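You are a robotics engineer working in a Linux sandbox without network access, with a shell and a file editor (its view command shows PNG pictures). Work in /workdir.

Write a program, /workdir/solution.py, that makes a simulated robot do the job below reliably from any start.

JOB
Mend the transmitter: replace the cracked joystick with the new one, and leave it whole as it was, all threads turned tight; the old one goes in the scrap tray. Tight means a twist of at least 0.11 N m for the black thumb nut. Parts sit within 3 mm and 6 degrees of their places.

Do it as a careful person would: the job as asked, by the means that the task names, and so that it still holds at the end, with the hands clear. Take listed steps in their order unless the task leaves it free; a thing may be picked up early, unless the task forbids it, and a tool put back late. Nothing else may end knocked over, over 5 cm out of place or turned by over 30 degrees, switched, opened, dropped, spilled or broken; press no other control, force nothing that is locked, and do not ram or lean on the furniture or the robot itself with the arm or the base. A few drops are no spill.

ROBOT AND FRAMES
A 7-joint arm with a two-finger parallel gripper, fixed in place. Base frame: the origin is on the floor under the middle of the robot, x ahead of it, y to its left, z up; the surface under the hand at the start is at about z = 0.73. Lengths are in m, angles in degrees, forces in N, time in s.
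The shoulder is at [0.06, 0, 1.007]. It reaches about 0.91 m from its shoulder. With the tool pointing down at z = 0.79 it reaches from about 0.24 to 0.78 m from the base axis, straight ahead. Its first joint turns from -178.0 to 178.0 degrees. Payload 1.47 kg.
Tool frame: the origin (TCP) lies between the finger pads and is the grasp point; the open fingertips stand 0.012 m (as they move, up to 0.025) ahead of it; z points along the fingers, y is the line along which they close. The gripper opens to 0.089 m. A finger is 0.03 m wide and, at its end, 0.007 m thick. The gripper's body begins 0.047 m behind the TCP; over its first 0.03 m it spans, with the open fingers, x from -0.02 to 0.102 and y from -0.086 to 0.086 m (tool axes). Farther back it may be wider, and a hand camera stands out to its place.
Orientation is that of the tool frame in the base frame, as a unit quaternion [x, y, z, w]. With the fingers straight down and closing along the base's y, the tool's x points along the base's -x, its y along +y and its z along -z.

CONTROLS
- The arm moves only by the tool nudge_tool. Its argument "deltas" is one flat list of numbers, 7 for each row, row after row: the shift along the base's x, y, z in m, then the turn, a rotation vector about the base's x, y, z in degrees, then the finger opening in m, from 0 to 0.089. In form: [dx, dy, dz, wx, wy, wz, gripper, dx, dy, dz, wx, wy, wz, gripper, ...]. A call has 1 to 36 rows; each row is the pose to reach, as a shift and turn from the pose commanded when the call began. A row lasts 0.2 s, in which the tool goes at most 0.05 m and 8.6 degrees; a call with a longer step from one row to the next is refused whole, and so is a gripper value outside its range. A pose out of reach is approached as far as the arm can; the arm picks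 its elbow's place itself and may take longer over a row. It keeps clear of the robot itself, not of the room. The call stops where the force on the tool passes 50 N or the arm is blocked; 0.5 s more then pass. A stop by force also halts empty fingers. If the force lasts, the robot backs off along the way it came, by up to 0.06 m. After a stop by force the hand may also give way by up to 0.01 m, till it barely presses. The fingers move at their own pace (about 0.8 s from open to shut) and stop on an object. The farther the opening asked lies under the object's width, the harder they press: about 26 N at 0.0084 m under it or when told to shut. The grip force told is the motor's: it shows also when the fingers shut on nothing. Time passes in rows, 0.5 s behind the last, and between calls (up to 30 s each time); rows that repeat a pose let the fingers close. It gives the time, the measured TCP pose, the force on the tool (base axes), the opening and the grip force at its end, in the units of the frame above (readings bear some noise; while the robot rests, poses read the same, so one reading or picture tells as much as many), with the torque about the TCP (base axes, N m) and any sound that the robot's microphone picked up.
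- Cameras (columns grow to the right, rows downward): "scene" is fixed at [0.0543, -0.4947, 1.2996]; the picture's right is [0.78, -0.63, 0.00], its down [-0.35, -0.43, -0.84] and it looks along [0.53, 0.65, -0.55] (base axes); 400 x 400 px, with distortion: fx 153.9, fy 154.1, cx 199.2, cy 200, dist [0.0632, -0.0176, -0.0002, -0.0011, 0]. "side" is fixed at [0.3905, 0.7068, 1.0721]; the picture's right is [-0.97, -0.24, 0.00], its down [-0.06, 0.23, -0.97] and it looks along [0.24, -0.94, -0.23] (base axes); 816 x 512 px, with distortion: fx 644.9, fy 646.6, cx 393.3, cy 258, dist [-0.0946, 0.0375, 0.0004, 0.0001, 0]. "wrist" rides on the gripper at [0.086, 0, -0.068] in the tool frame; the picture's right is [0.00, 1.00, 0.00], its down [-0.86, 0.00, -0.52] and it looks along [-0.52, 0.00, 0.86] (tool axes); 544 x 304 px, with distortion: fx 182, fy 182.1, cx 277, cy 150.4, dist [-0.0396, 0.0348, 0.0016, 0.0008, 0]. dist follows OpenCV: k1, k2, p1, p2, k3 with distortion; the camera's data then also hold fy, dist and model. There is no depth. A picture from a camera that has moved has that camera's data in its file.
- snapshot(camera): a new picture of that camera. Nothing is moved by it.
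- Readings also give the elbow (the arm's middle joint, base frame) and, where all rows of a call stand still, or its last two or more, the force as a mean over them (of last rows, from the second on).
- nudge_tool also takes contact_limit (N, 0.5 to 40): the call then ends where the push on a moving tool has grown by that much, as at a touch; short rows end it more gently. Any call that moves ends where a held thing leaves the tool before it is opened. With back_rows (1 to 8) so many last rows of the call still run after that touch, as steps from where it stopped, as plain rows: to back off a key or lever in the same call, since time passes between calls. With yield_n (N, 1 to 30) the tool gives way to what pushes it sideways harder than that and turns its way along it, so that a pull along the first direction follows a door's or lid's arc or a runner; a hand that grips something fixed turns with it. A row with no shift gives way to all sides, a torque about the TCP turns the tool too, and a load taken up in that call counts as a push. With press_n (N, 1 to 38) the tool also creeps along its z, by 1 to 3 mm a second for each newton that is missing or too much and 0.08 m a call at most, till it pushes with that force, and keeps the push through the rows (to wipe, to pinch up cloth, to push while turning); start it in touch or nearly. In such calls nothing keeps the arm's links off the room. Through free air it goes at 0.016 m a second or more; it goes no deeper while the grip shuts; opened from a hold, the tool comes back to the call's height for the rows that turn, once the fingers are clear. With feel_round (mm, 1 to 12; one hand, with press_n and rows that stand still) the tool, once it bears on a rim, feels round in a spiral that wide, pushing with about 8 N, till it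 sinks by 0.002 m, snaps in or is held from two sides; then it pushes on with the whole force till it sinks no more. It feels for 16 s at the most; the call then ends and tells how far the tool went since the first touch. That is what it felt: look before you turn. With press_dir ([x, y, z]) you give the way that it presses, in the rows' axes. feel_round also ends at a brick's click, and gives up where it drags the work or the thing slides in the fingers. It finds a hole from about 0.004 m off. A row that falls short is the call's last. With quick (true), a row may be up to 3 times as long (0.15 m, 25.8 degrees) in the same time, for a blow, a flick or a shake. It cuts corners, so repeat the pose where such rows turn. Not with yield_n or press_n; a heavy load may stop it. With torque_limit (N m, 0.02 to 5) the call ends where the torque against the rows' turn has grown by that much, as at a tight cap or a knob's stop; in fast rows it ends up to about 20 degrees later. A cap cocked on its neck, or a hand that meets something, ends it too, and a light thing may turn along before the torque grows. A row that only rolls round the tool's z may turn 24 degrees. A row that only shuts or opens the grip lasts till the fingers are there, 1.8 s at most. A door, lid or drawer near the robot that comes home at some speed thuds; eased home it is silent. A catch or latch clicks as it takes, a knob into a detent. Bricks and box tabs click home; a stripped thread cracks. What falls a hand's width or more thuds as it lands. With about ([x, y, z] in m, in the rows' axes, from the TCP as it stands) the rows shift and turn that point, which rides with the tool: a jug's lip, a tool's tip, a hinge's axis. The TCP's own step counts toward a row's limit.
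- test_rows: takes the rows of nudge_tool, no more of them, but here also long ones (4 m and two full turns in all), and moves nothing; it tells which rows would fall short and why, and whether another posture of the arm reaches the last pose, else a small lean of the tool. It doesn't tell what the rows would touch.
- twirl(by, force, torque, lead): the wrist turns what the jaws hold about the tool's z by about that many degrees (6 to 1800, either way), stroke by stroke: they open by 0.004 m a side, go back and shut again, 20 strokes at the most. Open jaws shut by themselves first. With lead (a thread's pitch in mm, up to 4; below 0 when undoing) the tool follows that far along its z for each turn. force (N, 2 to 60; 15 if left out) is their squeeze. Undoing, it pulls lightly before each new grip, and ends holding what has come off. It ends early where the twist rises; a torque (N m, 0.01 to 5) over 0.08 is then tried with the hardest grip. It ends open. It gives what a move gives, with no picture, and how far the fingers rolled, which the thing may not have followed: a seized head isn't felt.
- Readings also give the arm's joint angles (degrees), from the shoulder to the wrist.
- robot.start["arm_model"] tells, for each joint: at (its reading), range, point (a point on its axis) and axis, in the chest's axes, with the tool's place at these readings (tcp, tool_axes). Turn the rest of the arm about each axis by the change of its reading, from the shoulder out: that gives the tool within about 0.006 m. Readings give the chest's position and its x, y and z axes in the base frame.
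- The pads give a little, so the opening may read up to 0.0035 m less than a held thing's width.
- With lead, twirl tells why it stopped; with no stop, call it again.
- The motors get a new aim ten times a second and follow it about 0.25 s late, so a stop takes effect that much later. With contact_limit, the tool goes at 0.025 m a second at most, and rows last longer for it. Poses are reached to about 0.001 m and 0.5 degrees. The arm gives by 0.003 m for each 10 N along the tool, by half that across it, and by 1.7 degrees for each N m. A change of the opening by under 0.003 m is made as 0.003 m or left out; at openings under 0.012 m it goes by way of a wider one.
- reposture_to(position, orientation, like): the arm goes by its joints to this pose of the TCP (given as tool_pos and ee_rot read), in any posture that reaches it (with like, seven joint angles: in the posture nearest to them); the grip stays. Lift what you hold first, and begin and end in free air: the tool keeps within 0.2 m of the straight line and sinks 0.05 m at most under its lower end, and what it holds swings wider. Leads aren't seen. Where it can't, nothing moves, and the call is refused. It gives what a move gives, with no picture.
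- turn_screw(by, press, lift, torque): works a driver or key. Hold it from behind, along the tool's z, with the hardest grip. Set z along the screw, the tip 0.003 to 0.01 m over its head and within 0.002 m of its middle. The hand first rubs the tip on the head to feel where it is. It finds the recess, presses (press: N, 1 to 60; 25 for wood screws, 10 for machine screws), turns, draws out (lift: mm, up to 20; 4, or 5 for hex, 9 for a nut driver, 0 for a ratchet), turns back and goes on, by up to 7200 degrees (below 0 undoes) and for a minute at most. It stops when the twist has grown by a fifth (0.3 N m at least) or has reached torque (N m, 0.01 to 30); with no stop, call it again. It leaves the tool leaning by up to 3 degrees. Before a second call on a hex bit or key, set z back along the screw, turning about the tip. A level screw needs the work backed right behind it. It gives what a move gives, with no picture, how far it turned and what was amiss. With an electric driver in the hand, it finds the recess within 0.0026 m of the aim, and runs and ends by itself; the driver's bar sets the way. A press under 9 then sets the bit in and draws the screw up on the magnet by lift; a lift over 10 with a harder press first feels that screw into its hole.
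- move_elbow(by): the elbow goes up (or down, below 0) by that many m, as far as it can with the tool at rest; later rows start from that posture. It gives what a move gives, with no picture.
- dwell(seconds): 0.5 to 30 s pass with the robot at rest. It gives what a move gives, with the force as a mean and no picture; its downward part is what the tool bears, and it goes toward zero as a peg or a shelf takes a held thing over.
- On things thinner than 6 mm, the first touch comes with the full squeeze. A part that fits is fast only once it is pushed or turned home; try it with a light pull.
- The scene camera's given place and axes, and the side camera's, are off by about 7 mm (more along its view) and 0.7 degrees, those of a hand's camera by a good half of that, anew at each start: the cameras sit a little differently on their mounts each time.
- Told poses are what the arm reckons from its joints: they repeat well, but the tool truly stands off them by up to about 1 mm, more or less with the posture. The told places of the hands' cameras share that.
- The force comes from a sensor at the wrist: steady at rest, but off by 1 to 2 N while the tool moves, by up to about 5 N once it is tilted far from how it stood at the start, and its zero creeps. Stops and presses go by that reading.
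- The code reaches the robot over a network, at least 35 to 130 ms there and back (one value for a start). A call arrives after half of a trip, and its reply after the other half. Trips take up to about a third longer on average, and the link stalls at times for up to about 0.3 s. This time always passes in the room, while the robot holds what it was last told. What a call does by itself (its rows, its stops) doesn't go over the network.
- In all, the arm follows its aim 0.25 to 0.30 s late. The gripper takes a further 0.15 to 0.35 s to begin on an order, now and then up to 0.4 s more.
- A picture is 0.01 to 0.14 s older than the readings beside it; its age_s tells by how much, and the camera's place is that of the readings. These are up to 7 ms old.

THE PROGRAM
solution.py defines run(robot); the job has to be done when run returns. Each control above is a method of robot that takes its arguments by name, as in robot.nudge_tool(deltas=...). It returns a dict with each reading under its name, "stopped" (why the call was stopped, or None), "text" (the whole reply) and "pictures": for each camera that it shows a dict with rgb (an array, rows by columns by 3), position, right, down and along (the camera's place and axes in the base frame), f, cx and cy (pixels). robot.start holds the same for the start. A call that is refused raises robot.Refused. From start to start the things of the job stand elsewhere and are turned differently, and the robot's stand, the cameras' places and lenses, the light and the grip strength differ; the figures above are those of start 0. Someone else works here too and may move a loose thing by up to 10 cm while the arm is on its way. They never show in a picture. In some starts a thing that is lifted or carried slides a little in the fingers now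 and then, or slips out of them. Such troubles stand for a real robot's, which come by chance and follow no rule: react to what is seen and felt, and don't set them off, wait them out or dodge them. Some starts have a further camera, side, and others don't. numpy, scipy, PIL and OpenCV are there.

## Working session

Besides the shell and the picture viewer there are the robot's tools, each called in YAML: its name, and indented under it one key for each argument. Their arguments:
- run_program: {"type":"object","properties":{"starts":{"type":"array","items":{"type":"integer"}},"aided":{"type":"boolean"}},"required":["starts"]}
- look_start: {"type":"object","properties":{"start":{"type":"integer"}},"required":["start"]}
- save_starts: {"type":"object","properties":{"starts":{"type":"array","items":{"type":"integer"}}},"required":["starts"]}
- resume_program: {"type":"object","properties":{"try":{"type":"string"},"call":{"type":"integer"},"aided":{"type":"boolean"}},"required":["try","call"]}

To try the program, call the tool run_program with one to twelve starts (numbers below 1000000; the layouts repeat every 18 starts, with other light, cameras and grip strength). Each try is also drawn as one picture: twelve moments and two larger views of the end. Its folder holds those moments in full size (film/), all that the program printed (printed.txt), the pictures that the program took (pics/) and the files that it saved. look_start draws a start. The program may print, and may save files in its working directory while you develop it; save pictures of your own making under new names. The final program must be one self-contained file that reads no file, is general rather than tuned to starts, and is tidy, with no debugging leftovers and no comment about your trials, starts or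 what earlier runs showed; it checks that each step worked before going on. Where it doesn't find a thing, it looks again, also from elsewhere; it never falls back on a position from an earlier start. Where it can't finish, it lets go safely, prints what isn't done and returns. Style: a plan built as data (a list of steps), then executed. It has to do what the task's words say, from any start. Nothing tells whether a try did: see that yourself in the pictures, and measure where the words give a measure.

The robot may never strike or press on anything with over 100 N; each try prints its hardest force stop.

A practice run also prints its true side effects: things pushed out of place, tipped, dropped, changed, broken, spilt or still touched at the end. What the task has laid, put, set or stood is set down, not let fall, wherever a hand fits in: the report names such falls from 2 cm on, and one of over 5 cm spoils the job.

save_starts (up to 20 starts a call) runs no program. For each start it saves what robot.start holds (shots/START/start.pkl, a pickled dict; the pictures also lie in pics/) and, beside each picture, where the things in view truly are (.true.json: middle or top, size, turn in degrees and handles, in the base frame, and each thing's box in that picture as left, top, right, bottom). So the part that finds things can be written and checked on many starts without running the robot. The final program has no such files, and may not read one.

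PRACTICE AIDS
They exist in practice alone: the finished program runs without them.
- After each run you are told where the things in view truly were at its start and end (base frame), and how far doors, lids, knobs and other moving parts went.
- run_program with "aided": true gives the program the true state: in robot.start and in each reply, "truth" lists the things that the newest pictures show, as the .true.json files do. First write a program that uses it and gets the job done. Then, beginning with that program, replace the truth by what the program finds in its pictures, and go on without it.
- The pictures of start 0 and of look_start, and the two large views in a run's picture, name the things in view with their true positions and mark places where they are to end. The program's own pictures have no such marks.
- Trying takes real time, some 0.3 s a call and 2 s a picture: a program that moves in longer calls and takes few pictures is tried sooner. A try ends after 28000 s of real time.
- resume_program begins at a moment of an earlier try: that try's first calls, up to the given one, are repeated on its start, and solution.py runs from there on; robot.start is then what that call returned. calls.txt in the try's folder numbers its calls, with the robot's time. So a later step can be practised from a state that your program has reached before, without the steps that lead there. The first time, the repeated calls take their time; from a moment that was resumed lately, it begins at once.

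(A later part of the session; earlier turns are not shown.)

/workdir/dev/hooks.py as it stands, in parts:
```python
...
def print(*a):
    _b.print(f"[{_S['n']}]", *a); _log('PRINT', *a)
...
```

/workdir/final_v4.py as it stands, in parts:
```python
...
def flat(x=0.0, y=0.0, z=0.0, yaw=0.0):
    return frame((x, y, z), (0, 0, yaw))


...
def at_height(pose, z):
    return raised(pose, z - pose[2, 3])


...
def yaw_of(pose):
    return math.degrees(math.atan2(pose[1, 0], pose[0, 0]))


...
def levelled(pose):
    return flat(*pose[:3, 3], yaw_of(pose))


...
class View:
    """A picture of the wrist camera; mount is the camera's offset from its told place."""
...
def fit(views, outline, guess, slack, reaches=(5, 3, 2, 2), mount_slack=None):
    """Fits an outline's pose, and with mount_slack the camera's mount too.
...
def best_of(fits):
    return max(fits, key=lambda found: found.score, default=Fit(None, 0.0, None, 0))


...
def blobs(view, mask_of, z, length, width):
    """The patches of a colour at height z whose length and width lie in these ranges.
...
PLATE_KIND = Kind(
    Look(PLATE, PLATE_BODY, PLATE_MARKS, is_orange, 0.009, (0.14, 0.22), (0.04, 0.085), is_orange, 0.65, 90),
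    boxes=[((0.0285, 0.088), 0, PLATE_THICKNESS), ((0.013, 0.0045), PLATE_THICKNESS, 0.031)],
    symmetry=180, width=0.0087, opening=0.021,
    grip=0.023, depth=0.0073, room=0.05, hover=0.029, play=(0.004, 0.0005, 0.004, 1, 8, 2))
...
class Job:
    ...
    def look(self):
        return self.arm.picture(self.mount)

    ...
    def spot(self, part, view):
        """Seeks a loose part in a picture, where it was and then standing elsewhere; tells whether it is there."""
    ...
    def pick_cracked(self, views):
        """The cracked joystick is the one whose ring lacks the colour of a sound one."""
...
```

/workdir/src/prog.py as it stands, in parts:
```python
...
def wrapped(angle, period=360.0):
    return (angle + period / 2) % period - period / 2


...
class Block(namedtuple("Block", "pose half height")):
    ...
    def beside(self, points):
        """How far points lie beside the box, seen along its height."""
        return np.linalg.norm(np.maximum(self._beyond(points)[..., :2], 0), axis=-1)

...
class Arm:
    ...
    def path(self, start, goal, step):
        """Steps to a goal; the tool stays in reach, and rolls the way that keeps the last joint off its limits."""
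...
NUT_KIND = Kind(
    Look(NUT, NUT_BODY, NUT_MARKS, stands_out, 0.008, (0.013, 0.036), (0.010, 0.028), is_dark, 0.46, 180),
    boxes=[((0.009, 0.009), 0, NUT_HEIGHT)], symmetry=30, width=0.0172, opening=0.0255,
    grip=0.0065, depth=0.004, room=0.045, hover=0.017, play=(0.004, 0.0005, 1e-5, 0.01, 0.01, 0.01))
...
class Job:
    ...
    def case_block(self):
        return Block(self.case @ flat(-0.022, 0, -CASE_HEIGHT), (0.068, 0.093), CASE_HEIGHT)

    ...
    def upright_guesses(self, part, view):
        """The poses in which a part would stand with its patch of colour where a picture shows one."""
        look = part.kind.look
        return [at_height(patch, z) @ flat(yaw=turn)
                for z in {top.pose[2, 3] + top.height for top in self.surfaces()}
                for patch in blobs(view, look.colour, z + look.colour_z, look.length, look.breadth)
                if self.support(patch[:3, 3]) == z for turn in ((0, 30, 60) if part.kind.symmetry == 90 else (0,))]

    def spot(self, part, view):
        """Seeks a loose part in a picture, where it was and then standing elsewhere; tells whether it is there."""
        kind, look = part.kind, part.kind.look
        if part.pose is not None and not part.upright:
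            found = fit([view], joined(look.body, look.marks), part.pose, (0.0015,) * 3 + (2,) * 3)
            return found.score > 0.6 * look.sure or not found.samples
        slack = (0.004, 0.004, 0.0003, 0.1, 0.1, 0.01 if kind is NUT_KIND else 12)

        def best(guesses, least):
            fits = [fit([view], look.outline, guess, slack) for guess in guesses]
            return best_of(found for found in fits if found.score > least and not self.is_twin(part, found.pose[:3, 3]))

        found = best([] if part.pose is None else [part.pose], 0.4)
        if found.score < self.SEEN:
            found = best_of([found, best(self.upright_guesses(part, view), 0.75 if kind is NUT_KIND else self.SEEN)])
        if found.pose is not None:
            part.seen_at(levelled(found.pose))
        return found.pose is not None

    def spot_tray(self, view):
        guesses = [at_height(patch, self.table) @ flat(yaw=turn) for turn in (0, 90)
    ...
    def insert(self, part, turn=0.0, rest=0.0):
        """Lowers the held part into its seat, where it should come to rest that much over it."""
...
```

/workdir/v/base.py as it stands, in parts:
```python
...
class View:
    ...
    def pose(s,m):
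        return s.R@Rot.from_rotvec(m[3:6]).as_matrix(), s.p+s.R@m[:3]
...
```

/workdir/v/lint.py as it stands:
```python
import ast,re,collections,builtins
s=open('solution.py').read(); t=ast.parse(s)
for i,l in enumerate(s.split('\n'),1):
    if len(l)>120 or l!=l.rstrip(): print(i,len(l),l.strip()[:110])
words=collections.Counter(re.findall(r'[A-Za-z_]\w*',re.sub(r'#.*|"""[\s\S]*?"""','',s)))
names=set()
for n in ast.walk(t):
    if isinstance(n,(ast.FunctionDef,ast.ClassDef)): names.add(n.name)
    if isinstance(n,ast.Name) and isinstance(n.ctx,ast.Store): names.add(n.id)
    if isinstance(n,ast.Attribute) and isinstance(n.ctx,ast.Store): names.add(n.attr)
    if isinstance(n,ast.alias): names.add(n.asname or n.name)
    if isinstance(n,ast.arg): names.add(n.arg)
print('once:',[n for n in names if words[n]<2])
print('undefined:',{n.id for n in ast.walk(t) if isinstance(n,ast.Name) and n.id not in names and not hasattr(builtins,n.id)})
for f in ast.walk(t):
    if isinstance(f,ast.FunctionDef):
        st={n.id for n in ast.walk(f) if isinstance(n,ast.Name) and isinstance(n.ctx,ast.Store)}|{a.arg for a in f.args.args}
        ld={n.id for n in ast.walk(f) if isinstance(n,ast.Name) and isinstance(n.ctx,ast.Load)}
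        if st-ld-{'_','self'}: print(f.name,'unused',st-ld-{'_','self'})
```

View /tmp/s5001.png

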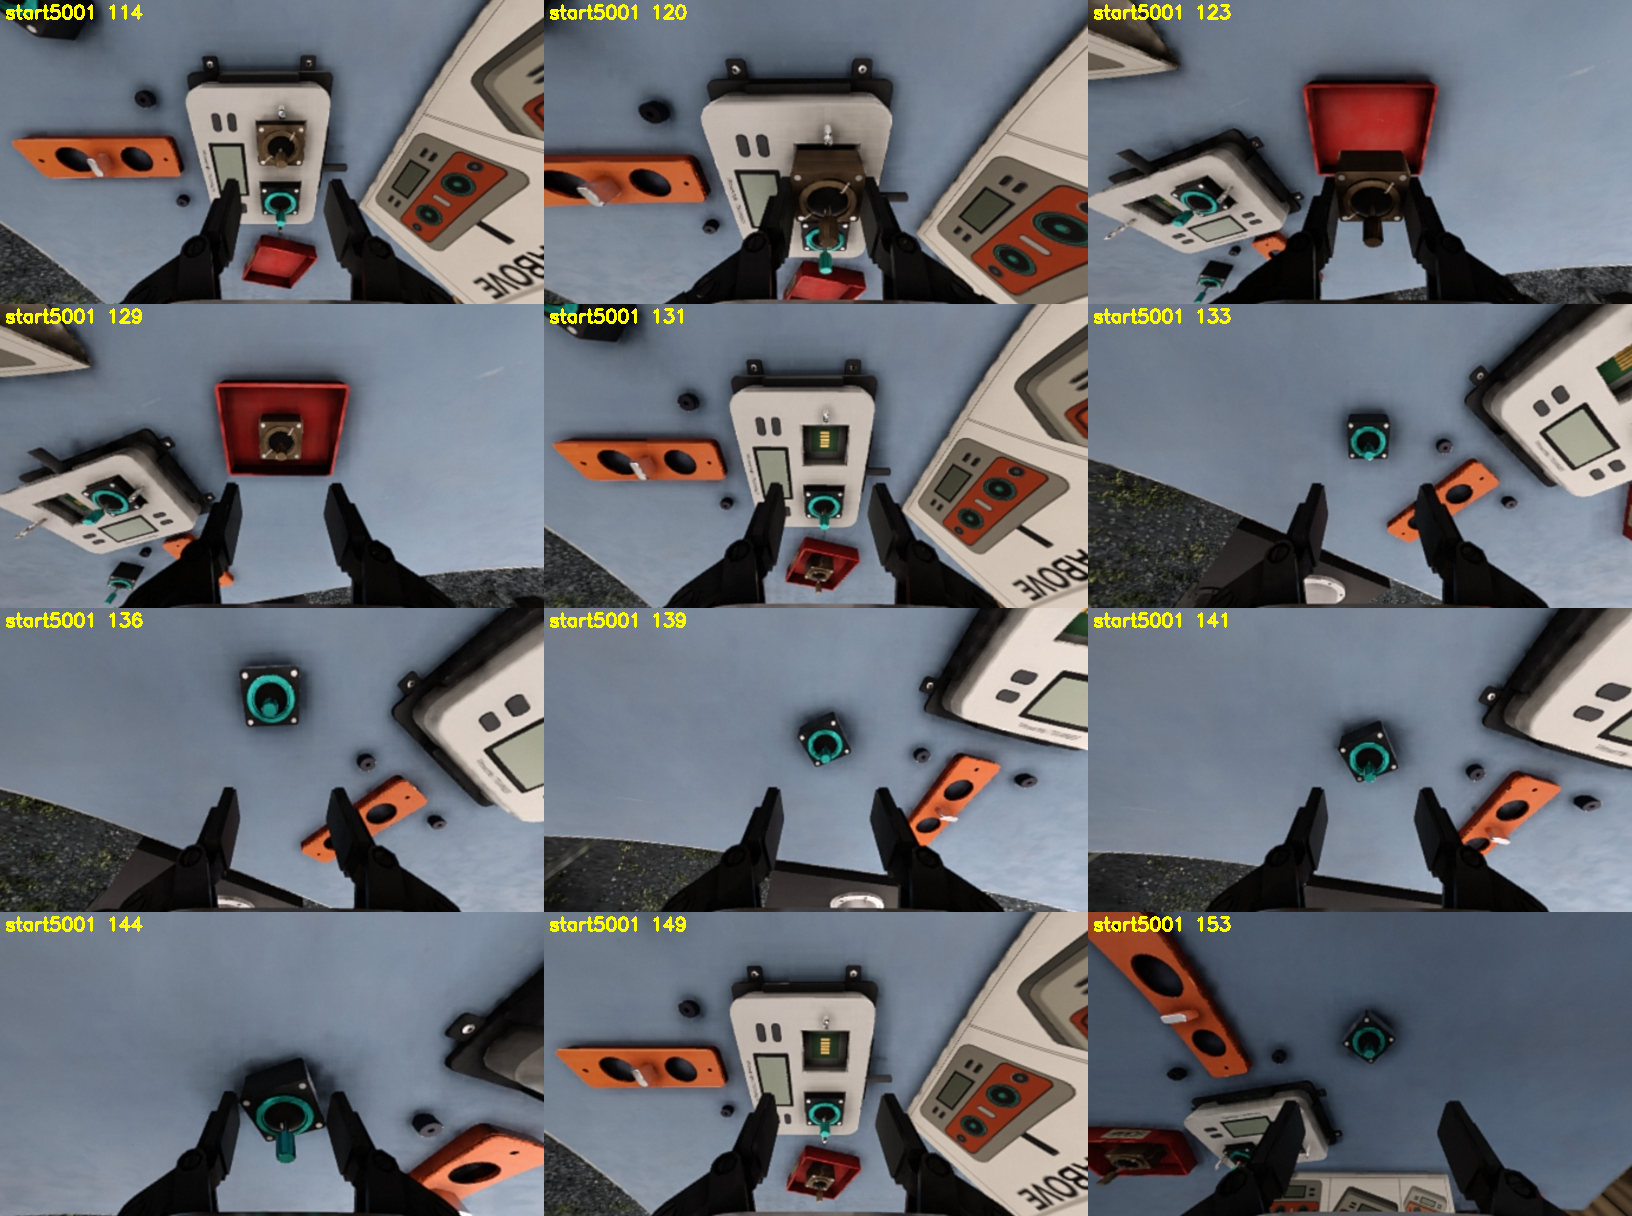

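View /tmp/s40213.png

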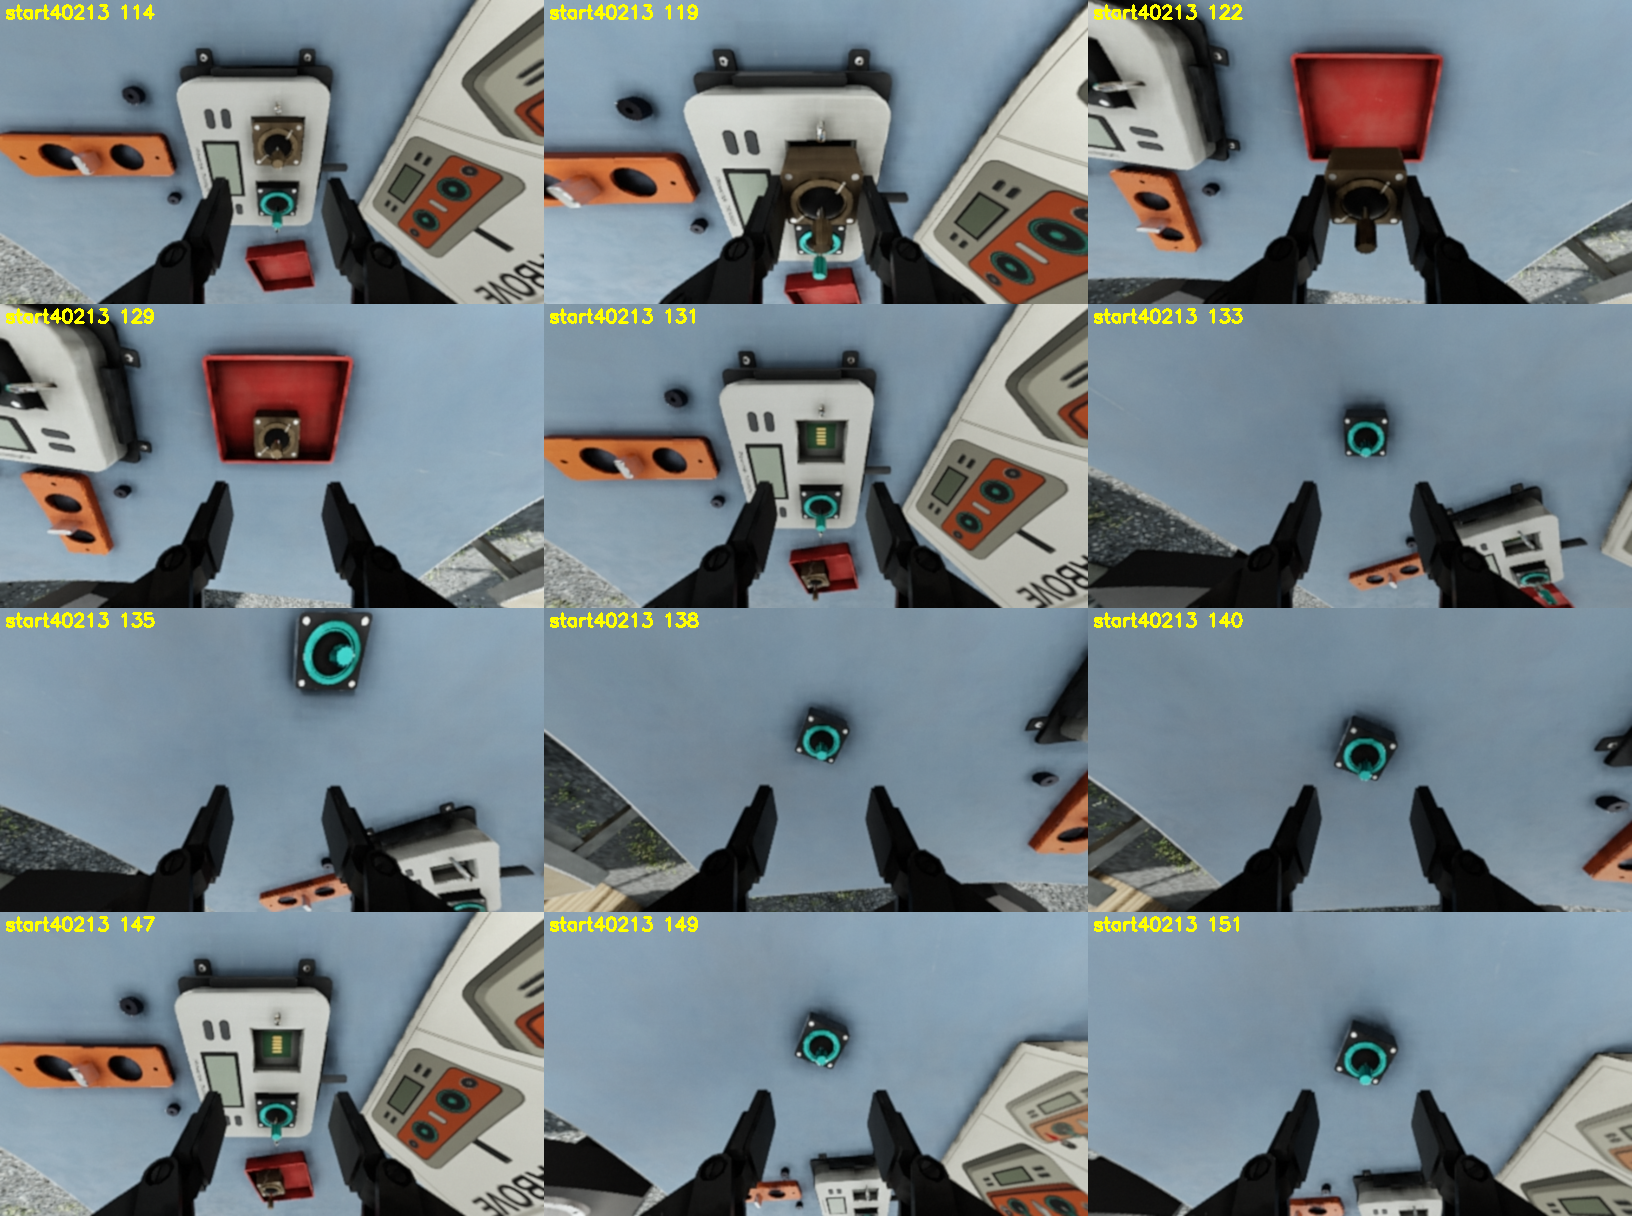

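```bash
cd /workdir && ls v src && cat build.sh && cat > v/yawtest.py <<'EOF'
import sys, json, glob, importlib.util
import numpy as np, cv2
spec = importlib.util.spec_from_file_location("sol", sys.argv[1]); S = importlib.util.module_from_spec(spec); spec.loader.exec_module(S)
def load(run, i, mount, gap=0.089):
    p = json.load(open(f"runs/{run}/pics/{i:03d}_wrist.json"))
    p["rgb"] = cv2.imread(f"runs/{run}/pics/{i:03d}_wrist.png")[..., ::-1]
    return S.View(p, gap, mount)
class R:
    start = dict(finger_gap=0.089, tool_pos=[0,0,1], ee_rot=[0,1,0,0], stopped=None)
def setup(run):
    ids = sorted(int(f[-13:-10]) for f in glob.glob(f"runs/{run}/pics/*_wrist.png"))[1:]
    job = S.Job(R)
    v = load(run, ids[0], np.eye(4)); top = 0.73 + S.CASE_HEIGHT; look = S.PLATE_KIND.look
    found = S.best_of(S.fit([v], S.CASE_AND_PLATE, S.at_height(p, top) @ S.flat(yaw=e), (0.005,0.005,0.004,0.3,0.3,3))
        for p in S.blobs(v, S.is_orange, top + S.PLATE_THICKNESS, look.length, look.breadth) for e in (0,180))
    views = [load(run, i, np.eye(4)) for i in ids[4:10]]
    job.table = views[0].tool[2,3] - job.TRAVEL
    job.case = S.at_height(S.levelled(found.pose), job.table + S.CASE_HEIGHT)
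    found = S.fit(views, S.CASE_AND_PLATE, job.case, (0.01,0.01,1e-5,0.05,0.05,3), (14,12,9,6,4,3,2,2), (0.005,)*3+(0.3,)*3)
    job.case, job.mount = S.levelled(found.pose), found.mount
    for v in views: v.mount = job.mount
    job.pick_cracked(views)
    job.overviews = [load(run, i, job.mount) for i in ids[1:4]]
    return job, found.score
if __name__ == "__main__":
  for run, ids in (("034_start5001", (133,136,139,141,144)), ("034_start40213", (133,135,138,140,149,151))):
    job, sc = setup(run); print(run, "calib", round(sc,2), "table", round(job.table,4))
    new = job.parts["new joystick"]
    any(job.spot(new, v) for v in reversed(job.overviews))
    for i in ids:
        v = load(run, i, job.mount, 0.06)
        ok = job.spot(new, v)
        slack = (0.004,0.004,0.0003,0.1,0.1,12)
        alts = [S.fit([v], new.kind.look.outline, new.pose @ S.flat(yaw=t), slack) for t in range(0,90,15)]
        print(i, ok, new.pose[:3,3].round(4), round(S.yaw_of(new.pose)%90,1), "| alts", [(round(S.yaw_of(a.pose)%90), round(a.score,2)) for a in alts])
EOF
python v/yawtest.py final_v4.py
```

```text
src:
a_vision.py
b_arm.py
c_job.py
prog.py

v:
base.py
cmp.sh
d1.py
d2.py
d3.py
d4.py
d5.py
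dims.pkl
e1.py
e2.py
e3.py
e4.py
eng.py
f.sh
fitdims.py
lint.py
n1.py
n2.py
n3.py
o1.py
o2.py
q1.png
q1.py
q2.py
q3.py
q4.py
q5.py
show.sh
sum.py
t1.py
t2.py
t3.py
t4.py
t5.py
#!/bin/sh
cd /workdir
cat src/a_vision.py src/b_arm.py src/c_job.py > src/prog.py
case "$1" in
final) cp src/prog.py solution.py;;
drop) cat src/prog.py dev/hooks.py dev/x2.py > solution.py;;
*) cat src/prog.py dev/hooks.py > solution.py;;
esac
python -m pyflakes src/prog.py 2>/dev/null; python -c "import ast;ast.parse(open('solution.py').read())"
034_start5001 calib 0.94 table 0.7301
133 True [0.428  0.1491 0.7301] 38.5 | alts [(39, np.float64(0.94)), (39, np.float64(0.94)), (64, np.float64(0.67)), (88, np.float64(0.63)), (14, np.float64(0.67)), (38, np.float64(0.94))]
136 True [0.466  0.1902 0.7299] 13.9 | alts [(15, np.float64(0.66)), (21, np.float64(0.64)), (41, np.float64(0.94)), (62, np.float64(0.64)), (68, np.float64(0.67)), (13, np.float64(0.67))]
139 True [0.4661 0.19   0.73  ] 17.0 | alts [(17, np.float64(0.69)), (41, np.float64(0.94)), (41, np.float64(0.94)), (66, np.float64(0.68)), (75, np.float64(0.66)), (14, np.float64(0.67))]
141 True [0.4666 0.1904 0.7301] 17.8 | alts [(18, np.float64(0.63)), (41, np.float64(0.9)), (41, np.float64(0.9)), (65, np.float64(0.59)), (74, np.float64(0.56)), (16, np.float64(0.6))]
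144 True [0.4667 0.189  0.7302] 18.9 | alts [(21, np.float64(0.63)), (40, np.float64(0.92)), (40, np.float64(0.91)), (65, np.float64(0.65)), (86, np.float64(0.6)), (15, np.float64(0.63))]
034_start40213 calib 0.94 table 0.7303
133 True [ 0.5958 -0.1917  0.7304] 15.0 | alts [(15, np.float64(0.94)), (15, np.float64(0.94)), (40, np.float64(0.66)), (59, np.float64(0.62)), (80, np.float64(0.69)), (15, np.float64(0.94))]
135 True [ 0.6821 -0.2058  0.7302] 35.7 | alts [(37, np.float64(0.7)), (42, np.float64(0.71)), (78, np.float64(0.73)), (80, np.float64(0.74)), (15, np.float64(0.94)), (15, np.float64(0.94))]
138 True [ 0.6821 -0.2057  0.7302] 38.2 | alts [(38, np.float64(0.65)), (40, np.float64(0.65)), (78, np.float64(0.64)), (82, np.float64(0.64)), (15, np.float64(0.94)), (15, np.float64(0.94))]
140 True [ 0.6826 -0.2059  0.7303] 37.1 | alts [(37, np.float64(0.68)), (38, np.float64(0.65)), (76, np.float64(0.65)), (82, np.float64(0.64)), (15, np.float64(0.92)), (15, np.float64(0.92))]
149 True [ 0.6818 -0.2061  0.7303] 37.3 | alts [(37, np.float64(0.67)), (40, np.float64(0.65)), (79, np.float64(0.64)), (81, np.float64(0.64)), (14, np.float64(0.92)), (14, np.float64(0.92))]
151 True [ 0.6821 -0.2062  0.7304] 38.3 | alts [(38, np.float64(0.65)), (40, np.float64(0.65)), (78, np.float64(0.65)), (81, np.float64(0.65)), (14, np.float64(0.92)), (15, np.float64(0.92))]
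```

```bash
cd /workdir && python - <<'EOF'
p='src/c_job.py'
s=open(p).read()
old="""            found = best_of([found, best(self.upright_guesses(part, view), 0.75 if kind is NUT_KIND else self.SEEN)])
        if found.pose is not None:
"""
new="""            found = best_of([found, best(self.upright_guesses(part, view), 0.75 if kind is NUT_KIND else self.SEEN)])
        if found.pose is not None and kind.symmetry == 90:      # a joystick's rings fit at any turn
            turned = [found.pose @ flat(yaw=turn) for turn in range(15, 90, 15)]
            found = best_of([found, best(turned, found.score + 0.08)])
        if found.pose is not None:
"""
assert old in s
open(p,'w').write(s.replace(old,new))
EOF
cat src/a_vision.py src/b_arm.py src/c_job.py > src/prog.py && python v/yawtest.py src/prog.py | cut -d'|' -f1
cat > v/yawtest2.py <<'EOF'
import sys, glob, os
sys.path.insert(0, "v")
from yawtest import *
from multiprocessing import Pool
def one(run):
    job, sc = setup(run)
    new = job.parts["new joystick"]; old = job.parts["old joystick"]
    any(job.spot(new, v) for v in reversed(job.overviews)); any(job.spot_tray(v) for v in job.overviews)
    ids = sorted(int(f[-13:-10]) for f in glob.glob(f"runs/{run}/pics/*_wrist.png"))[11:]
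    out = []
    slack = (0.004,0.004,0.0003,0.1,0.1,12)
    for i in ids[:24]:
        v = load(run, i, job.mount, 0.06)
        for part in (new, old):
            tool = v.tool
            if job.case_block().beside(tool[:3,3]) < 0.02: continue
            keep = part.pose; part.pose = None
            if job.spot(part, v) and np.linalg.norm(part.pose[:2,3] - tool[:2,3]) < 0.12 and part.pose[2,3] < job.table + 0.01:
                alts = [S.fit([v], part.kind.look.outline, part.pose @ S.flat(yaw=t), slack) for t in range(0,90,6)]
                b = S.best_of(alts)
                second = max([a.score for a in alts if abs(S.wrapped(S.yaw_of(a.pose)-S.yaw_of(b.pose),90))>8] + [0])
                errs = [S.wrapped(S.yaw_of(part.pose)-S.yaw_of(b.pose),90)]
                for t in range(0, 90, 10):
                    part.pose = b.pose @ S.flat(0.002, -0.001, 0, t)
                    job.spot(part, v); errs.append(S.wrapped(S.yaw_of(part.pose)-S.yaw_of(b.pose),90))
                out.append((run, i, part.name, round(b.score,2), round(second,2), round(max(np.abs(errs)),1), round(S.wrapped(S.yaw_of(b.pose)-S.yaw_of(tool),90),1)))
            part.pose = keep if part is new else None
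            if part is old and keep is None: part.pose = None
    return out
runs = [os.path.basename(r) for r in sorted(glob.glob("runs/03[234]_start*"))]
with Pool(os.cpu_count()) as p:
    rows = [r for o in p.map(one, runs) for r in o]
for name in ("new joystick", "old joystick"):
    R_ = [r for r in rows if r[2]==name]
    print(name, len(R_), "min best", min(r[3] for r in R_), "min margin", round(min(r[3]-r[4] for r in R_),2), "bad", sum(r[5]>4 for r in R_))
    for r in R_:
        if r[5] > 4 or r[3]-r[4] < 0.12: print("   ", r)
EOF
nproc; time OMP_NUM_THREADS=1 python v/yawtest2.py src/prog.py 2>&1 | sed 's/np.float64//g' | tail -60
```

```text
034_start5001 calib 0.94 table 0.7301
133 True [0.428  0.1491 0.7301] 38.5 
136 True [0.466  0.1902 0.7297] 41.1 
139 True [0.4661 0.19   0.7298] 41.1 
141 True [0.4665 0.1903 0.7299] 41.1 
144 True [0.4663 0.1889 0.73  ] 40.4 
034_start40213 calib 0.94 table 0.7303
133 True [ 0.5958 -0.1917  0.7304] 15.0 
135 True [ 0.6821 -0.2058  0.7302] 14.7 
138 True [ 0.6822 -0.2058  0.7303] 14.8 
140 True [ 0.6826 -0.2058  0.7302] 14.8 
149 True [ 0.6818 -0.206   0.7303] 14.5 
151 True [ 0.6822 -0.2063  0.7304] 14.5 
2
new joystick 112 min best 0.84 min margin 0.18 bad 0
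old joystick 27 min best 0.69 min margin 0.17 bad 0
real	3m35.026s
user	5m53.244s
sys	0m35.235s
```

```bash
cd /workdir && ./build.sh final && python v/lint.py; diff final_v4.py solution.py; cp solution.py final_v5.py; rm -rf src_v5; cp -r src src_v5
```

```text
once: []
undefined: {'trouble'}
1073a1074,1076
>         if found.pose is not None and kind.symmetry == 90:      # a joystick's rings fit at any turn
>             turned = [found.pose @ flat(yaw=turn) for turn in range(15, 90, 15)]
>             found = best_of([found, best(turned, found.score + 0.08)])
```

run_program:
  starts: [5001,40213]

```text
start 5001: the program ran to its end; ended at 989 s after 243 calls; force stops 0; side effects: none; picture: runs/036_start5001/film.png
truly, at the start (base frame, m): new joystick middle [0.428, 0.149, 0.758], turned -52.0 degrees; joystick middle [0.622, -0.048, 0.782], turned -90.0 degrees; orange face plate middle [0.622, -0.01, 0.785], turned -90.0 degrees; black thumb nut middle [0.622, 0.065, 0.789], turned -90.0 degrees; black thumb nut middle [0.622, -0.085, 0.789], turned -90.0 degrees; cracked joystick middle [0.622, 0.028, 0.782], turned -90.0 degrees; scrap tray inside top [0.617, -0.26, 0.733], turned -111.0 degrees; grey transmitter middle [0.616, -0.01, 0.765], turned -90.0 degrees; scrap tray middle [0.617, -0.26, 0.742], turned -111.0 degrees
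truly, at the end (base frame, m): new joystick middle [0.623, 0.028, 0.782], turned -1.0 degrees; joystick middle [0.621, -0.048, 0.782], turned -91.0 degrees; orange face plate middle [0.622, -0.01, 0.785], turned -91.0 degrees; black thumb nut middle [0.623, 0.065, 0.789], turned -101.0 degrees; black thumb nut middle [0.621, -0.085, 0.789], turned 97.0 degrees; cracked joystick middle [0.615, -0.259, 0.761], turned 159.0 degrees; scrap tray inside top [0.617, -0.26, 0.733], turned -111.0 degrees; grey transmitter middle [0.616, -0.01, 0.765], turned -91.0 degrees; transmitter leaflet middle [0.883, 0.08, 0.863], turned -101.0 degrees; scrap tray middle [0.617, -0.26, 0.742], turned -111.0 degrees
the left nut bears a twist of 0.18 N m
the right nut bears a twist of 0.18 N m
done: the transmitter is mended

start 40213: the program ran to its end; ended at 1027 s after 302 calls; force stops 0; side effects: none; picture: runs/036_start40213/film.png
truly, at the start (base frame, m): new joystick middle [0.596, -0.192, 0.758], turned 15.0 degrees; joystick middle [0.441, -0.509, 0.782], turned -135.0 degrees; orange face plate middle [0.468, -0.482, 0.785], turned -135.0 degrees; black thumb nut middle [0.521, -0.429, 0.789], turned -135.0 degrees; black thumb nut middle [0.415, -0.535, 0.789], turned -135.0 degrees; cracked joystick middle [0.495, -0.455, 0.782], turned -135.0 degrees; scrap tray inside top [0.293, -0.672, 0.733], turned -122.0 degrees; grey transmitter middle [0.464, -0.478, 0.765], turned -135.0 degrees; scrap tray middle [0.293, -0.672, 0.742], turned -122.0 degrees
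truly, at the end (base frame, m): new joystick middle [0.495, -0.456, 0.782], turned 44.0 degrees; joystick middle [0.441, -0.508, 0.782], turned -136.0 degrees; orange face plate middle [0.468, -0.483, 0.785], turned -136.0 degrees; black thumb nut middle [0.521, -0.43, 0.789], turned 62.0 degrees; black thumb nut middle [0.414, -0.535, 0.789], turned 78.0 degrees; cracked joystick middle [0.276, -0.662, 0.761], turned 148.0 degrees; scrap tray inside top [0.293, -0.672, 0.733], turned -122.0 degrees; grey transmitter middle [0.464, -0.478, 0.765], turned -136.0 degrees; transmitter leaflet middle [0.708, -0.596, 0.863], turned -143.0 degrees; scrap tray middle [0.293, -0.672, 0.742], turned -122.0 degrees
the left nut bears a twist of 0.15 N m
the right nut bears a twist of 0.17 N m
done: the transmitter is mended
```

```bash
cd /workdir && python -c "
import cv2,numpy as np,glob
rows=[]
for run in ('036_start5001','036_start40213'):
    ids=sorted(int(f[-13:-10]) for f in glob.glob(f'runs/{run}/pics/*_wrist.png'))
    for i in ids[24:30]:
        im=cv2.imread(f'runs/{run}/pics/{i:03d}_wrist.png')
        cv2.putText(im,f'{run[4:]} {i}',(5,18),0,0.6,(0,255,255),2)
        rows.append(im)
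cv2.imwrite('/tmp/s036.png',np.vstack([np.hstack(rows[i:i+3]) for i in range(0,len(rows),3)]))
"
```

```text
(no output)
```

View /tmp/s036.png

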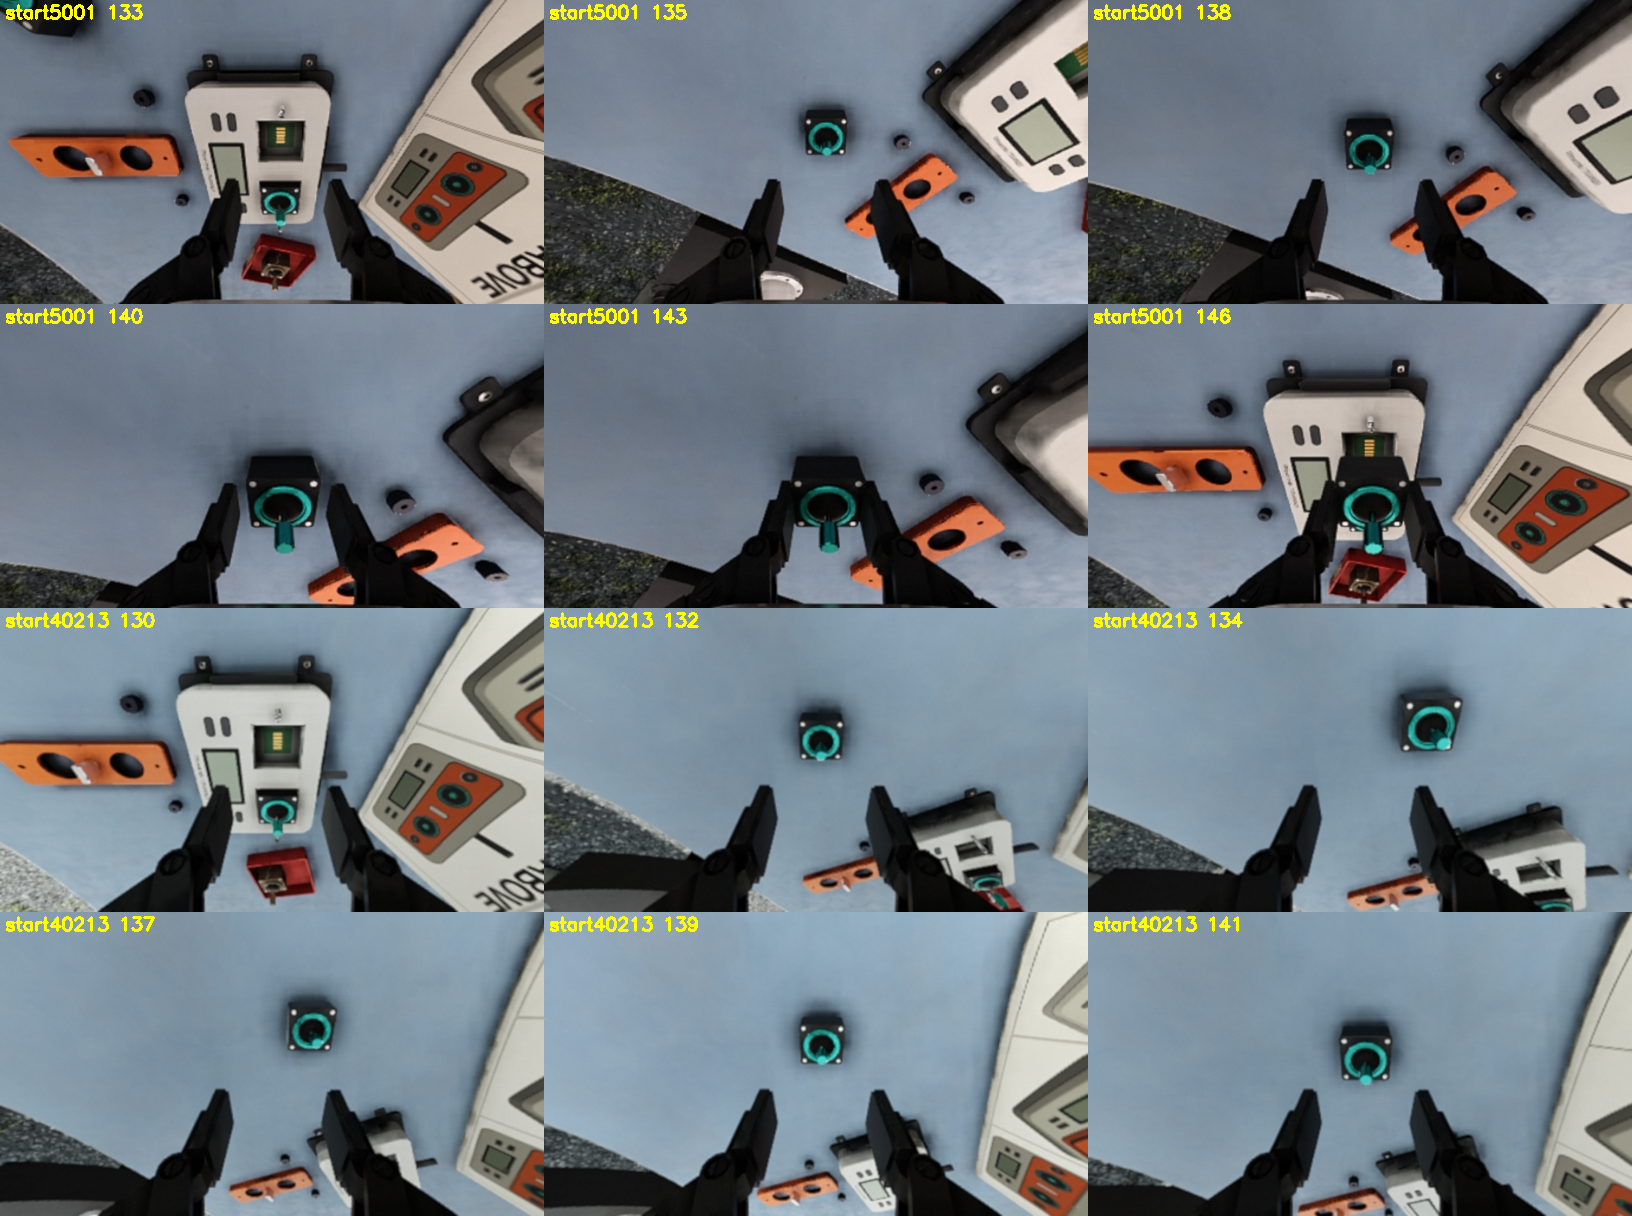

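run_program:
  starts: [200,201,202,203,204,205,206,207,208]

```text
start 200: the program ran to its end; ended at 1006 s after 252 calls; force stops 0; side effects: none; picture: runs/037_start200/film.png
truly, at the start (base frame, m): new joystick middle [0.765, -0.304, 0.758], turned -97.0 degrees; joystick middle [0.583, -0.439, 0.782], turned -135.0 degrees; orange face plate middle [0.609, -0.412, 0.785], turned -135.0 degrees; black thumb nut middle [0.662, -0.359, 0.789], turned -135.0 degrees; black thumb nut middle [0.556, -0.465, 0.789], turned -135.0 degrees; cracked joystick middle [0.636, -0.385, 0.782], turned -135.0 degrees; scrap tray inside top [0.353, -0.549, 0.733], turned -145.0 degrees; grey transmitter middle [0.605, -0.407, 0.765], turned -135.0 degrees
truly, at the end (base frame, m): new joystick middle [0.637, -0.386, 0.782], turned 44.0 degrees; joystick middle [0.582, -0.438, 0.782], turned -136.0 degrees; orange face plate middle [0.609, -0.412, 0.785], turned -136.0 degrees; black thumb nut middle [0.663, -0.359, 0.789], turned 41.0 degrees; black thumb nut middle [0.556, -0.464, 0.789], turned 58.0 degrees; cracked joystick middle [0.351, -0.546, 0.761], turned 125.0 degrees; scrap tray inside top [0.353, -0.549, 0.733], turned -145.0 degrees; grey transmitter middle [0.605, -0.408, 0.765], turned -136.0 degrees; scrap tray middle [0.353, -0.549, 0.742], turned -145.0 degrees; transmitter leaflet middle [0.764, -0.565, 0.863], turned -137.0 degrees
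the left nut bears a twist of 0.18 N m
the right nut bears a twist of 0.21 N m
done: the transmitter is mended

start 201: the program ran to its end; ended at 976 s after 236 calls; force stops 0; side effects: none; picture: runs/037_start201/film.png
truly, at the start (base frame, m): new joystick middle [0.711, -0.179, 0.758], turned -110.0 degrees; joystick middle [0.547, -0.403, 0.782], turned -135.0 degrees; orange face plate middle [0.574, -0.376, 0.785], turned -135.0 degrees; black thumb nut middle [0.627, -0.323, 0.789], turned -135.0 degrees; black thumb nut middle [0.521, -0.429, 0.789], turned -135.0 degrees; cracked joystick middle [0.601, -0.349, 0.782], turned -135.0 degrees; scrap tray inside top [0.353, -0.447, 0.733], turned -159.0 degrees; scrap tray middle [0.353, -0.447, 0.742], turned -159.0 degrees
truly, at the end (base frame, m): new joystick middle [0.602, -0.35, 0.782], turned -46.0 degrees; joystick middle [0.547, -0.402, 0.782], turned -136.0 degrees; orange face plate middle [0.574, -0.376, 0.785], turned -136.0 degrees; black thumb nut middle [0.628, -0.324, 0.789], turned 43.0 degrees; black thumb nut middle [0.52, -0.429, 0.789], turned 60.0 degrees; cracked joystick middle [0.352, -0.444, 0.761], turned 111.0 degrees; scrap tray inside top [0.353, -0.447, 0.733], turned -159.0 degrees; grey transmitter middle [0.57, -0.372, 0.765], turned -136.0 degrees; scrap tray middle [0.353, -0.447, 0.742], turned -159.0 degrees; transmitter leaflet middle [0.816, -0.517, 0.863], turned -138.0 degrees
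the left nut bears a twist of 0.20 N m
the right nut bears a twist of 0.19 N m
done: the transmitter is mended

start 202: the program ran to its end; ended at 984 s after 239 calls; force stops 0; side effects: none; picture: runs/037_start202/film.png
truly, at the start (base frame, m): new joystick middle [0.636, 0.402, 0.758], turned -155.0 degrees; joystick middle [0.622, 0.052, 0.782], turned -90.0 degrees; orange face plate middle [0.622, 0.09, 0.785], turned -90.0 degrees; black thumb nut middle [0.622, 0.165, 0.789], turned -90.0 degrees; black thumb nut middle [0.622, 0.015, 0.789], turned -90.0 degrees; cracked joystick middle [0.622, 0.128, 0.782], turned -90.0 degrees; scrap tray inside top [0.499, -0.105, 0.733], turned -108.0 degrees; grey transmitter middle [0.616, 0.09, 0.765], turned -90.0 degrees
truly, at the end (base frame, m): new joystick middle [0.623, 0.128, 0.782], turned -91.0 degrees; joystick middle [0.621, 0.053, 0.782], turned -91.0 degrees; orange face plate middle [0.622, 0.09, 0.785], turned -91.0 degrees; black thumb nut middle [0.623, 0.165, 0.789], turned 89.0 degrees; black thumb nut middle [0.621, 0.015, 0.789], turned 104.0 degrees; cracked joystick middle [0.497, -0.104, 0.761], turned 162.0 degrees; scrap tray inside top [0.499, -0.105, 0.733], turned -108.0 degrees; grey transmitter middle [0.616, 0.09, 0.765], turned -91.0 degrees; transmitter leaflet middle [0.838, 0.131, 0.863], turned -89.0 degrees; scrap tray middle [0.499, -0.105, 0.742], turned -108.0 degrees
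the left nut bears a twist of 0.19 N m
the right nut bears a twist of 0.20 N m
done: the transmitter is mended

start 203: the program ran to its end; ended at 1045 s after 278 calls; force stops 0; side effects: none; picture: runs/037_start203/film.png
truly, at the start (base frame, m): new joystick middle [0.515, 0.096, 0.758], turned 169.0 degrees; joystick middle [0.622, -0.098, 0.782], turned -90.0 degrees; orange face plate middle [0.622, -0.06, 0.785], turned -90.0 degrees; black thumb nut middle [0.622, 0.015, 0.789], turned -90.0 degrees; black thumb nut middle [0.622, -0.135, 0.789], turned -90.0 degrees; cracked joystick middle [0.622, -0.022, 0.782], turned -90.0 degrees; scrap tray inside top [0.56, -0.37, 0.733], turned -119.0 degrees; grey transmitter middle [0.616, -0.06, 0.765], turned -90.0 degrees; scrap tray middle [0.56, -0.37, 0.742], turned -119.0 degrees
truly, at the end (base frame, m): new joystick middle [0.623, -0.022, 0.782], turned -91.0 degrees; joystick middle [0.621, -0.097, 0.782], turned -91.0 degrees; orange face plate middle [0.622, -0.059, 0.785], turned -91.0 degrees; black thumb nut middle [0.623, 0.015, 0.789], turned 104.0 degrees; black thumb nut middle [0.621, -0.135, 0.789], turned 91.0 degrees; cracked joystick middle [0.558, -0.368, 0.761], turned 151.0 degrees; scrap tray inside top [0.56, -0.37, 0.733], turned -119.0 degrees; grey transmitter middle [0.616, -0.06, 0.765], turned -91.0 degrees; transmitter leaflet middle [0.871, -0.175, 0.863], turned -77.0 degrees; scrap tray middle [0.56, -0.37, 0.742], turned -119.0 degrees
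the left nut bears a twist of 0.19 N m
the right nut bears a twist of 0.20 N m
done: the transmitter is mended

start 204: the program ran to its end; ended at 948 s after 230 calls; force stops 0; side effects: none; picture: runs/037_start204/film.png
truly, at the start (base frame, m): new joystick middle [0.675, -0.3, 0.758], turned -116.0 degrees; joystick middle [0.441, -0.509, 0.782], turned -135.0 degrees; orange face plate middle [0.468, -0.482, 0.785], turned -135.0 degrees; black thumb nut middle [0.521, -0.429, 0.789], turned -135.0 degrees; black thumb nut middle [0.415, -0.535, 0.789], turned -135.0 degrees; cracked joystick middle [0.495, -0.455, 0.782], turned -135.0 degrees; scrap tray inside top [0.333, -0.644, 0.733], turned -123.0 degrees
truly, at the end (base frame, m): new joystick middle [0.495, -0.456, 0.782], turned -45.0 degrees; joystick middle [0.441, -0.509, 0.782], turned -135.0 degrees; orange face plate middle [0.468, -0.483, 0.785], turned -135.0 degrees; black thumb nut middle [0.521, -0.43, 0.789], turned 58.0 degrees; black thumb nut middle [0.414, -0.535, 0.789], turned 78.0 degrees; cracked joystick middle [0.315, -0.632, 0.761], turned 147.0 degrees; scrap tray inside top [0.333, -0.644, 0.733], turned -123.0 degrees; grey transmitter middle [0.464, -0.478, 0.765], turned -135.0 degrees; scrap tray middle [0.333, -0.644, 0.742], turned -123.0 degrees; transmitter leaflet middle [0.664, -0.638, 0.863], turned -121.0 degrees
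the left nut bears a twist of 0.20 N m
the right nut bears a twist of 0.21 N m
done: the transmitter is mended

start 205: the program ran to its end; ended at 992 s after 242 calls; force stops 0; side effects: none; picture: runs/037_start205/film.png
truly, at the start (base frame, m): new joystick middle [0.54, 0.266, 0.758], turned -17.0 degrees; joystick middle [0.622, 0.052, 0.782], turned -90.0 degrees; orange face plate middle [0.622, 0.09, 0.785], turned -90.0 degrees; black thumb nut middle [0.622, 0.165, 0.789], turned -90.0 degrees; black thumb nut middle [0.622, 0.015, 0.789], turned -90.0 degrees; cracked joystick middle [0.622, 0.128, 0.782], turned -90.0 degrees; scrap tray inside top [0.562, -0.142, 0.733], turned -87.0 degrees; scrap tray middle [0.562, -0.142, 0.742], turned -87.0 degrees; grey transmitter middle [0.616, 0.09, 0.765], turned -90.0 degrees
truly, at the end (base frame, m): new joystick middle [0.623, 0.129, 0.782], turned -1.0 degrees; joystick middle [0.621, 0.053, 0.782], turned -91.0 degrees; orange face plate middle [0.622, 0.09, 0.785], turned -91.0 degrees; black thumb nut middle [0.623, 0.165, 0.789], turned 88.0 degrees; black thumb nut middle [0.621, 0.015, 0.789], turned 103.0 degrees; cracked joystick middle [0.559, -0.141, 0.761], turned -177.0 degrees; scrap tray inside top [0.562, -0.142, 0.733], turned -87.0 degrees; grey transmitter middle [0.616, 0.09, 0.765], turned -91.0 degrees; transmitter leaflet middle [0.898, 0.083, 0.863], turned -94.0 degrees; scrap tray middle [0.562, -0.142, 0.742], turned -87.0 degrees
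the left nut bears a twist of 0.21 N m
the right nut bears a twist of 0.20 N m
done: the transmitter is mended

start 206: the program ran to its end; ended at 1008 s after 261 calls; force stops 0; side effects: none; picture: runs/037_start206/film.png
truly, at the start (base frame, m): new joystick middle [0.678, -0.358, 0.758], turned -99.0 degrees; joystick middle [0.512, -0.509, 0.782], turned -135.0 degrees; orange face plate middle [0.539, -0.482, 0.785], turned -135.0 degrees; black thumb nut middle [0.592, -0.429, 0.789], turned -135.0 degrees; black thumb nut middle [0.486, -0.535, 0.789], turned -135.0 degrees; cracked joystick middle [0.566, -0.455, 0.782], turned -135.0 degrees; scrap tray inside top [0.354, -0.612, 0.733], turned -115.0 degrees; grey transmitter middle [0.534, -0.478, 0.765], turned -135.0 degrees; scrap tray middle [0.354, -0.612, 0.742], turned -115.0 degrees
truly, at the end (base frame, m): new joystick middle [0.566, -0.457, 0.782], turned 44.0 degrees; joystick middle [0.511, -0.508, 0.782], turned -136.0 degrees; orange face plate middle [0.539, -0.482, 0.785], turned -136.0 degrees; black thumb nut middle [0.592, -0.43, 0.789], turned 66.0 degrees; black thumb nut middle [0.485, -0.535, 0.789], turned 50.0 degrees; cracked joystick middle [0.338, -0.604, 0.761], turned 155.0 degrees; scrap tray inside top [0.354, -0.612, 0.733], turned -115.0 degrees; grey transmitter middle [0.534, -0.478, 0.765], turned -136.0 degrees; scrap tray middle [0.354, -0.612, 0.742], turned -115.0 degrees; transmitter leaflet middle [0.781, -0.573, 0.863], turned -136.0 degrees
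the left nut bears a twist of 0.19 N m
the right nut bears a twist of 0.21 N m
done: the transmitter is mended

start 207: the program ran to its end; ended at 946 s after 232 calls; force stops 0; side effects: none; picture: runs/037_start207/film.png
truly, at the start (base frame, m): new joystick middle [0.513, -0.289, 0.758], turned 171.0 degrees; joystick middle [0.441, -0.509, 0.782], turned -135.0 degrees; orange face plate middle [0.468, -0.482, 0.785], turned -135.0 degrees; black thumb nut middle [0.521, -0.429, 0.789], turned -135.0 degrees; black thumb nut middle [0.415, -0.535, 0.789], turned -135.0 degrees; cracked joystick middle [0.495, -0.455, 0.782], turned -135.0 degrees; scrap tray inside top [0.25, -0.704, 0.733], turned -135.0 degrees
truly, at the end (base frame, m): new joystick middle [0.495, -0.457, 0.782], turned -136.0 degrees; joystick middle [0.44, -0.509, 0.782], turned -136.0 degrees; orange face plate middle [0.468, -0.483, 0.785], turned -136.0 degrees; black thumb nut middle [0.521, -0.43, 0.789], turned 62.0 degrees; black thumb nut middle [0.414, -0.535, 0.789], turned 78.0 degrees; cracked joystick middle [0.234, -0.688, 0.761], turned 135.0 degrees; scrap tray inside top [0.25, -0.704, 0.733], turned -135.0 degrees; grey transmitter middle [0.464, -0.478, 0.765], turned -136.0 degrees; transmitter leaflet middle [0.561, -0.712, 0.863], turned -140.0 degrees
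the left nut bears a twist of 0.21 N m
the right nut bears a twist of 0.19 N m
done: the transmitter is mended

start 208: the program ran to its end; ended at 995 s after 249 calls; force stops 0; side effects: none; picture: runs/037_start208/film.png
truly, at the start (base frame, m): new joystick middle [0.531, 0.114, 0.758], turned 134.0 degrees; joystick middle [0.622, -0.098, 0.782], turned -90.0 degrees; orange face plate middle [0.622, -0.06, 0.785], turned -90.0 degrees; black thumb nut middle [0.622, 0.015, 0.789], turned -90.0 degrees; black thumb nut middle [0.622, -0.135, 0.789], turned -90.0 degrees; cracked joystick middle [0.622, -0.022, 0.782], turned -90.0 degrees; scrap tray inside top [0.622, -0.329, 0.733], turned -71.0 degrees
truly, at the end (base frame, m): new joystick middle [0.622, -0.023, 0.782], turned 179.0 degrees; joystick middle [0.621, -0.099, 0.782], turned -91.0 degrees; orange face plate middle [0.622, -0.06, 0.785], turned -90.0 degrees; black thumb nut middle [0.623, 0.015, 0.789], turned 102.0 degrees; black thumb nut middle [0.621, -0.135, 0.789], turned 119.0 degrees; cracked joystick middle [0.623, -0.329, 0.761], turned 108.0 degrees; scrap tray inside top [0.622, -0.329, 0.733], turned -71.0 degrees; grey transmitter middle [0.616, -0.06, 0.765], turned -91.0 degrees; transmitter leaflet middle [0.82, -0.081, 0.863], turned -88.0 degrees; scrap tray middle [0.622, -0.329, 0.742], turned -71.0 degrees
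the left nut bears a twist of 0.19 N m
the right nut bears a twist of 0.21 N m
done: the transmitter is mended
```

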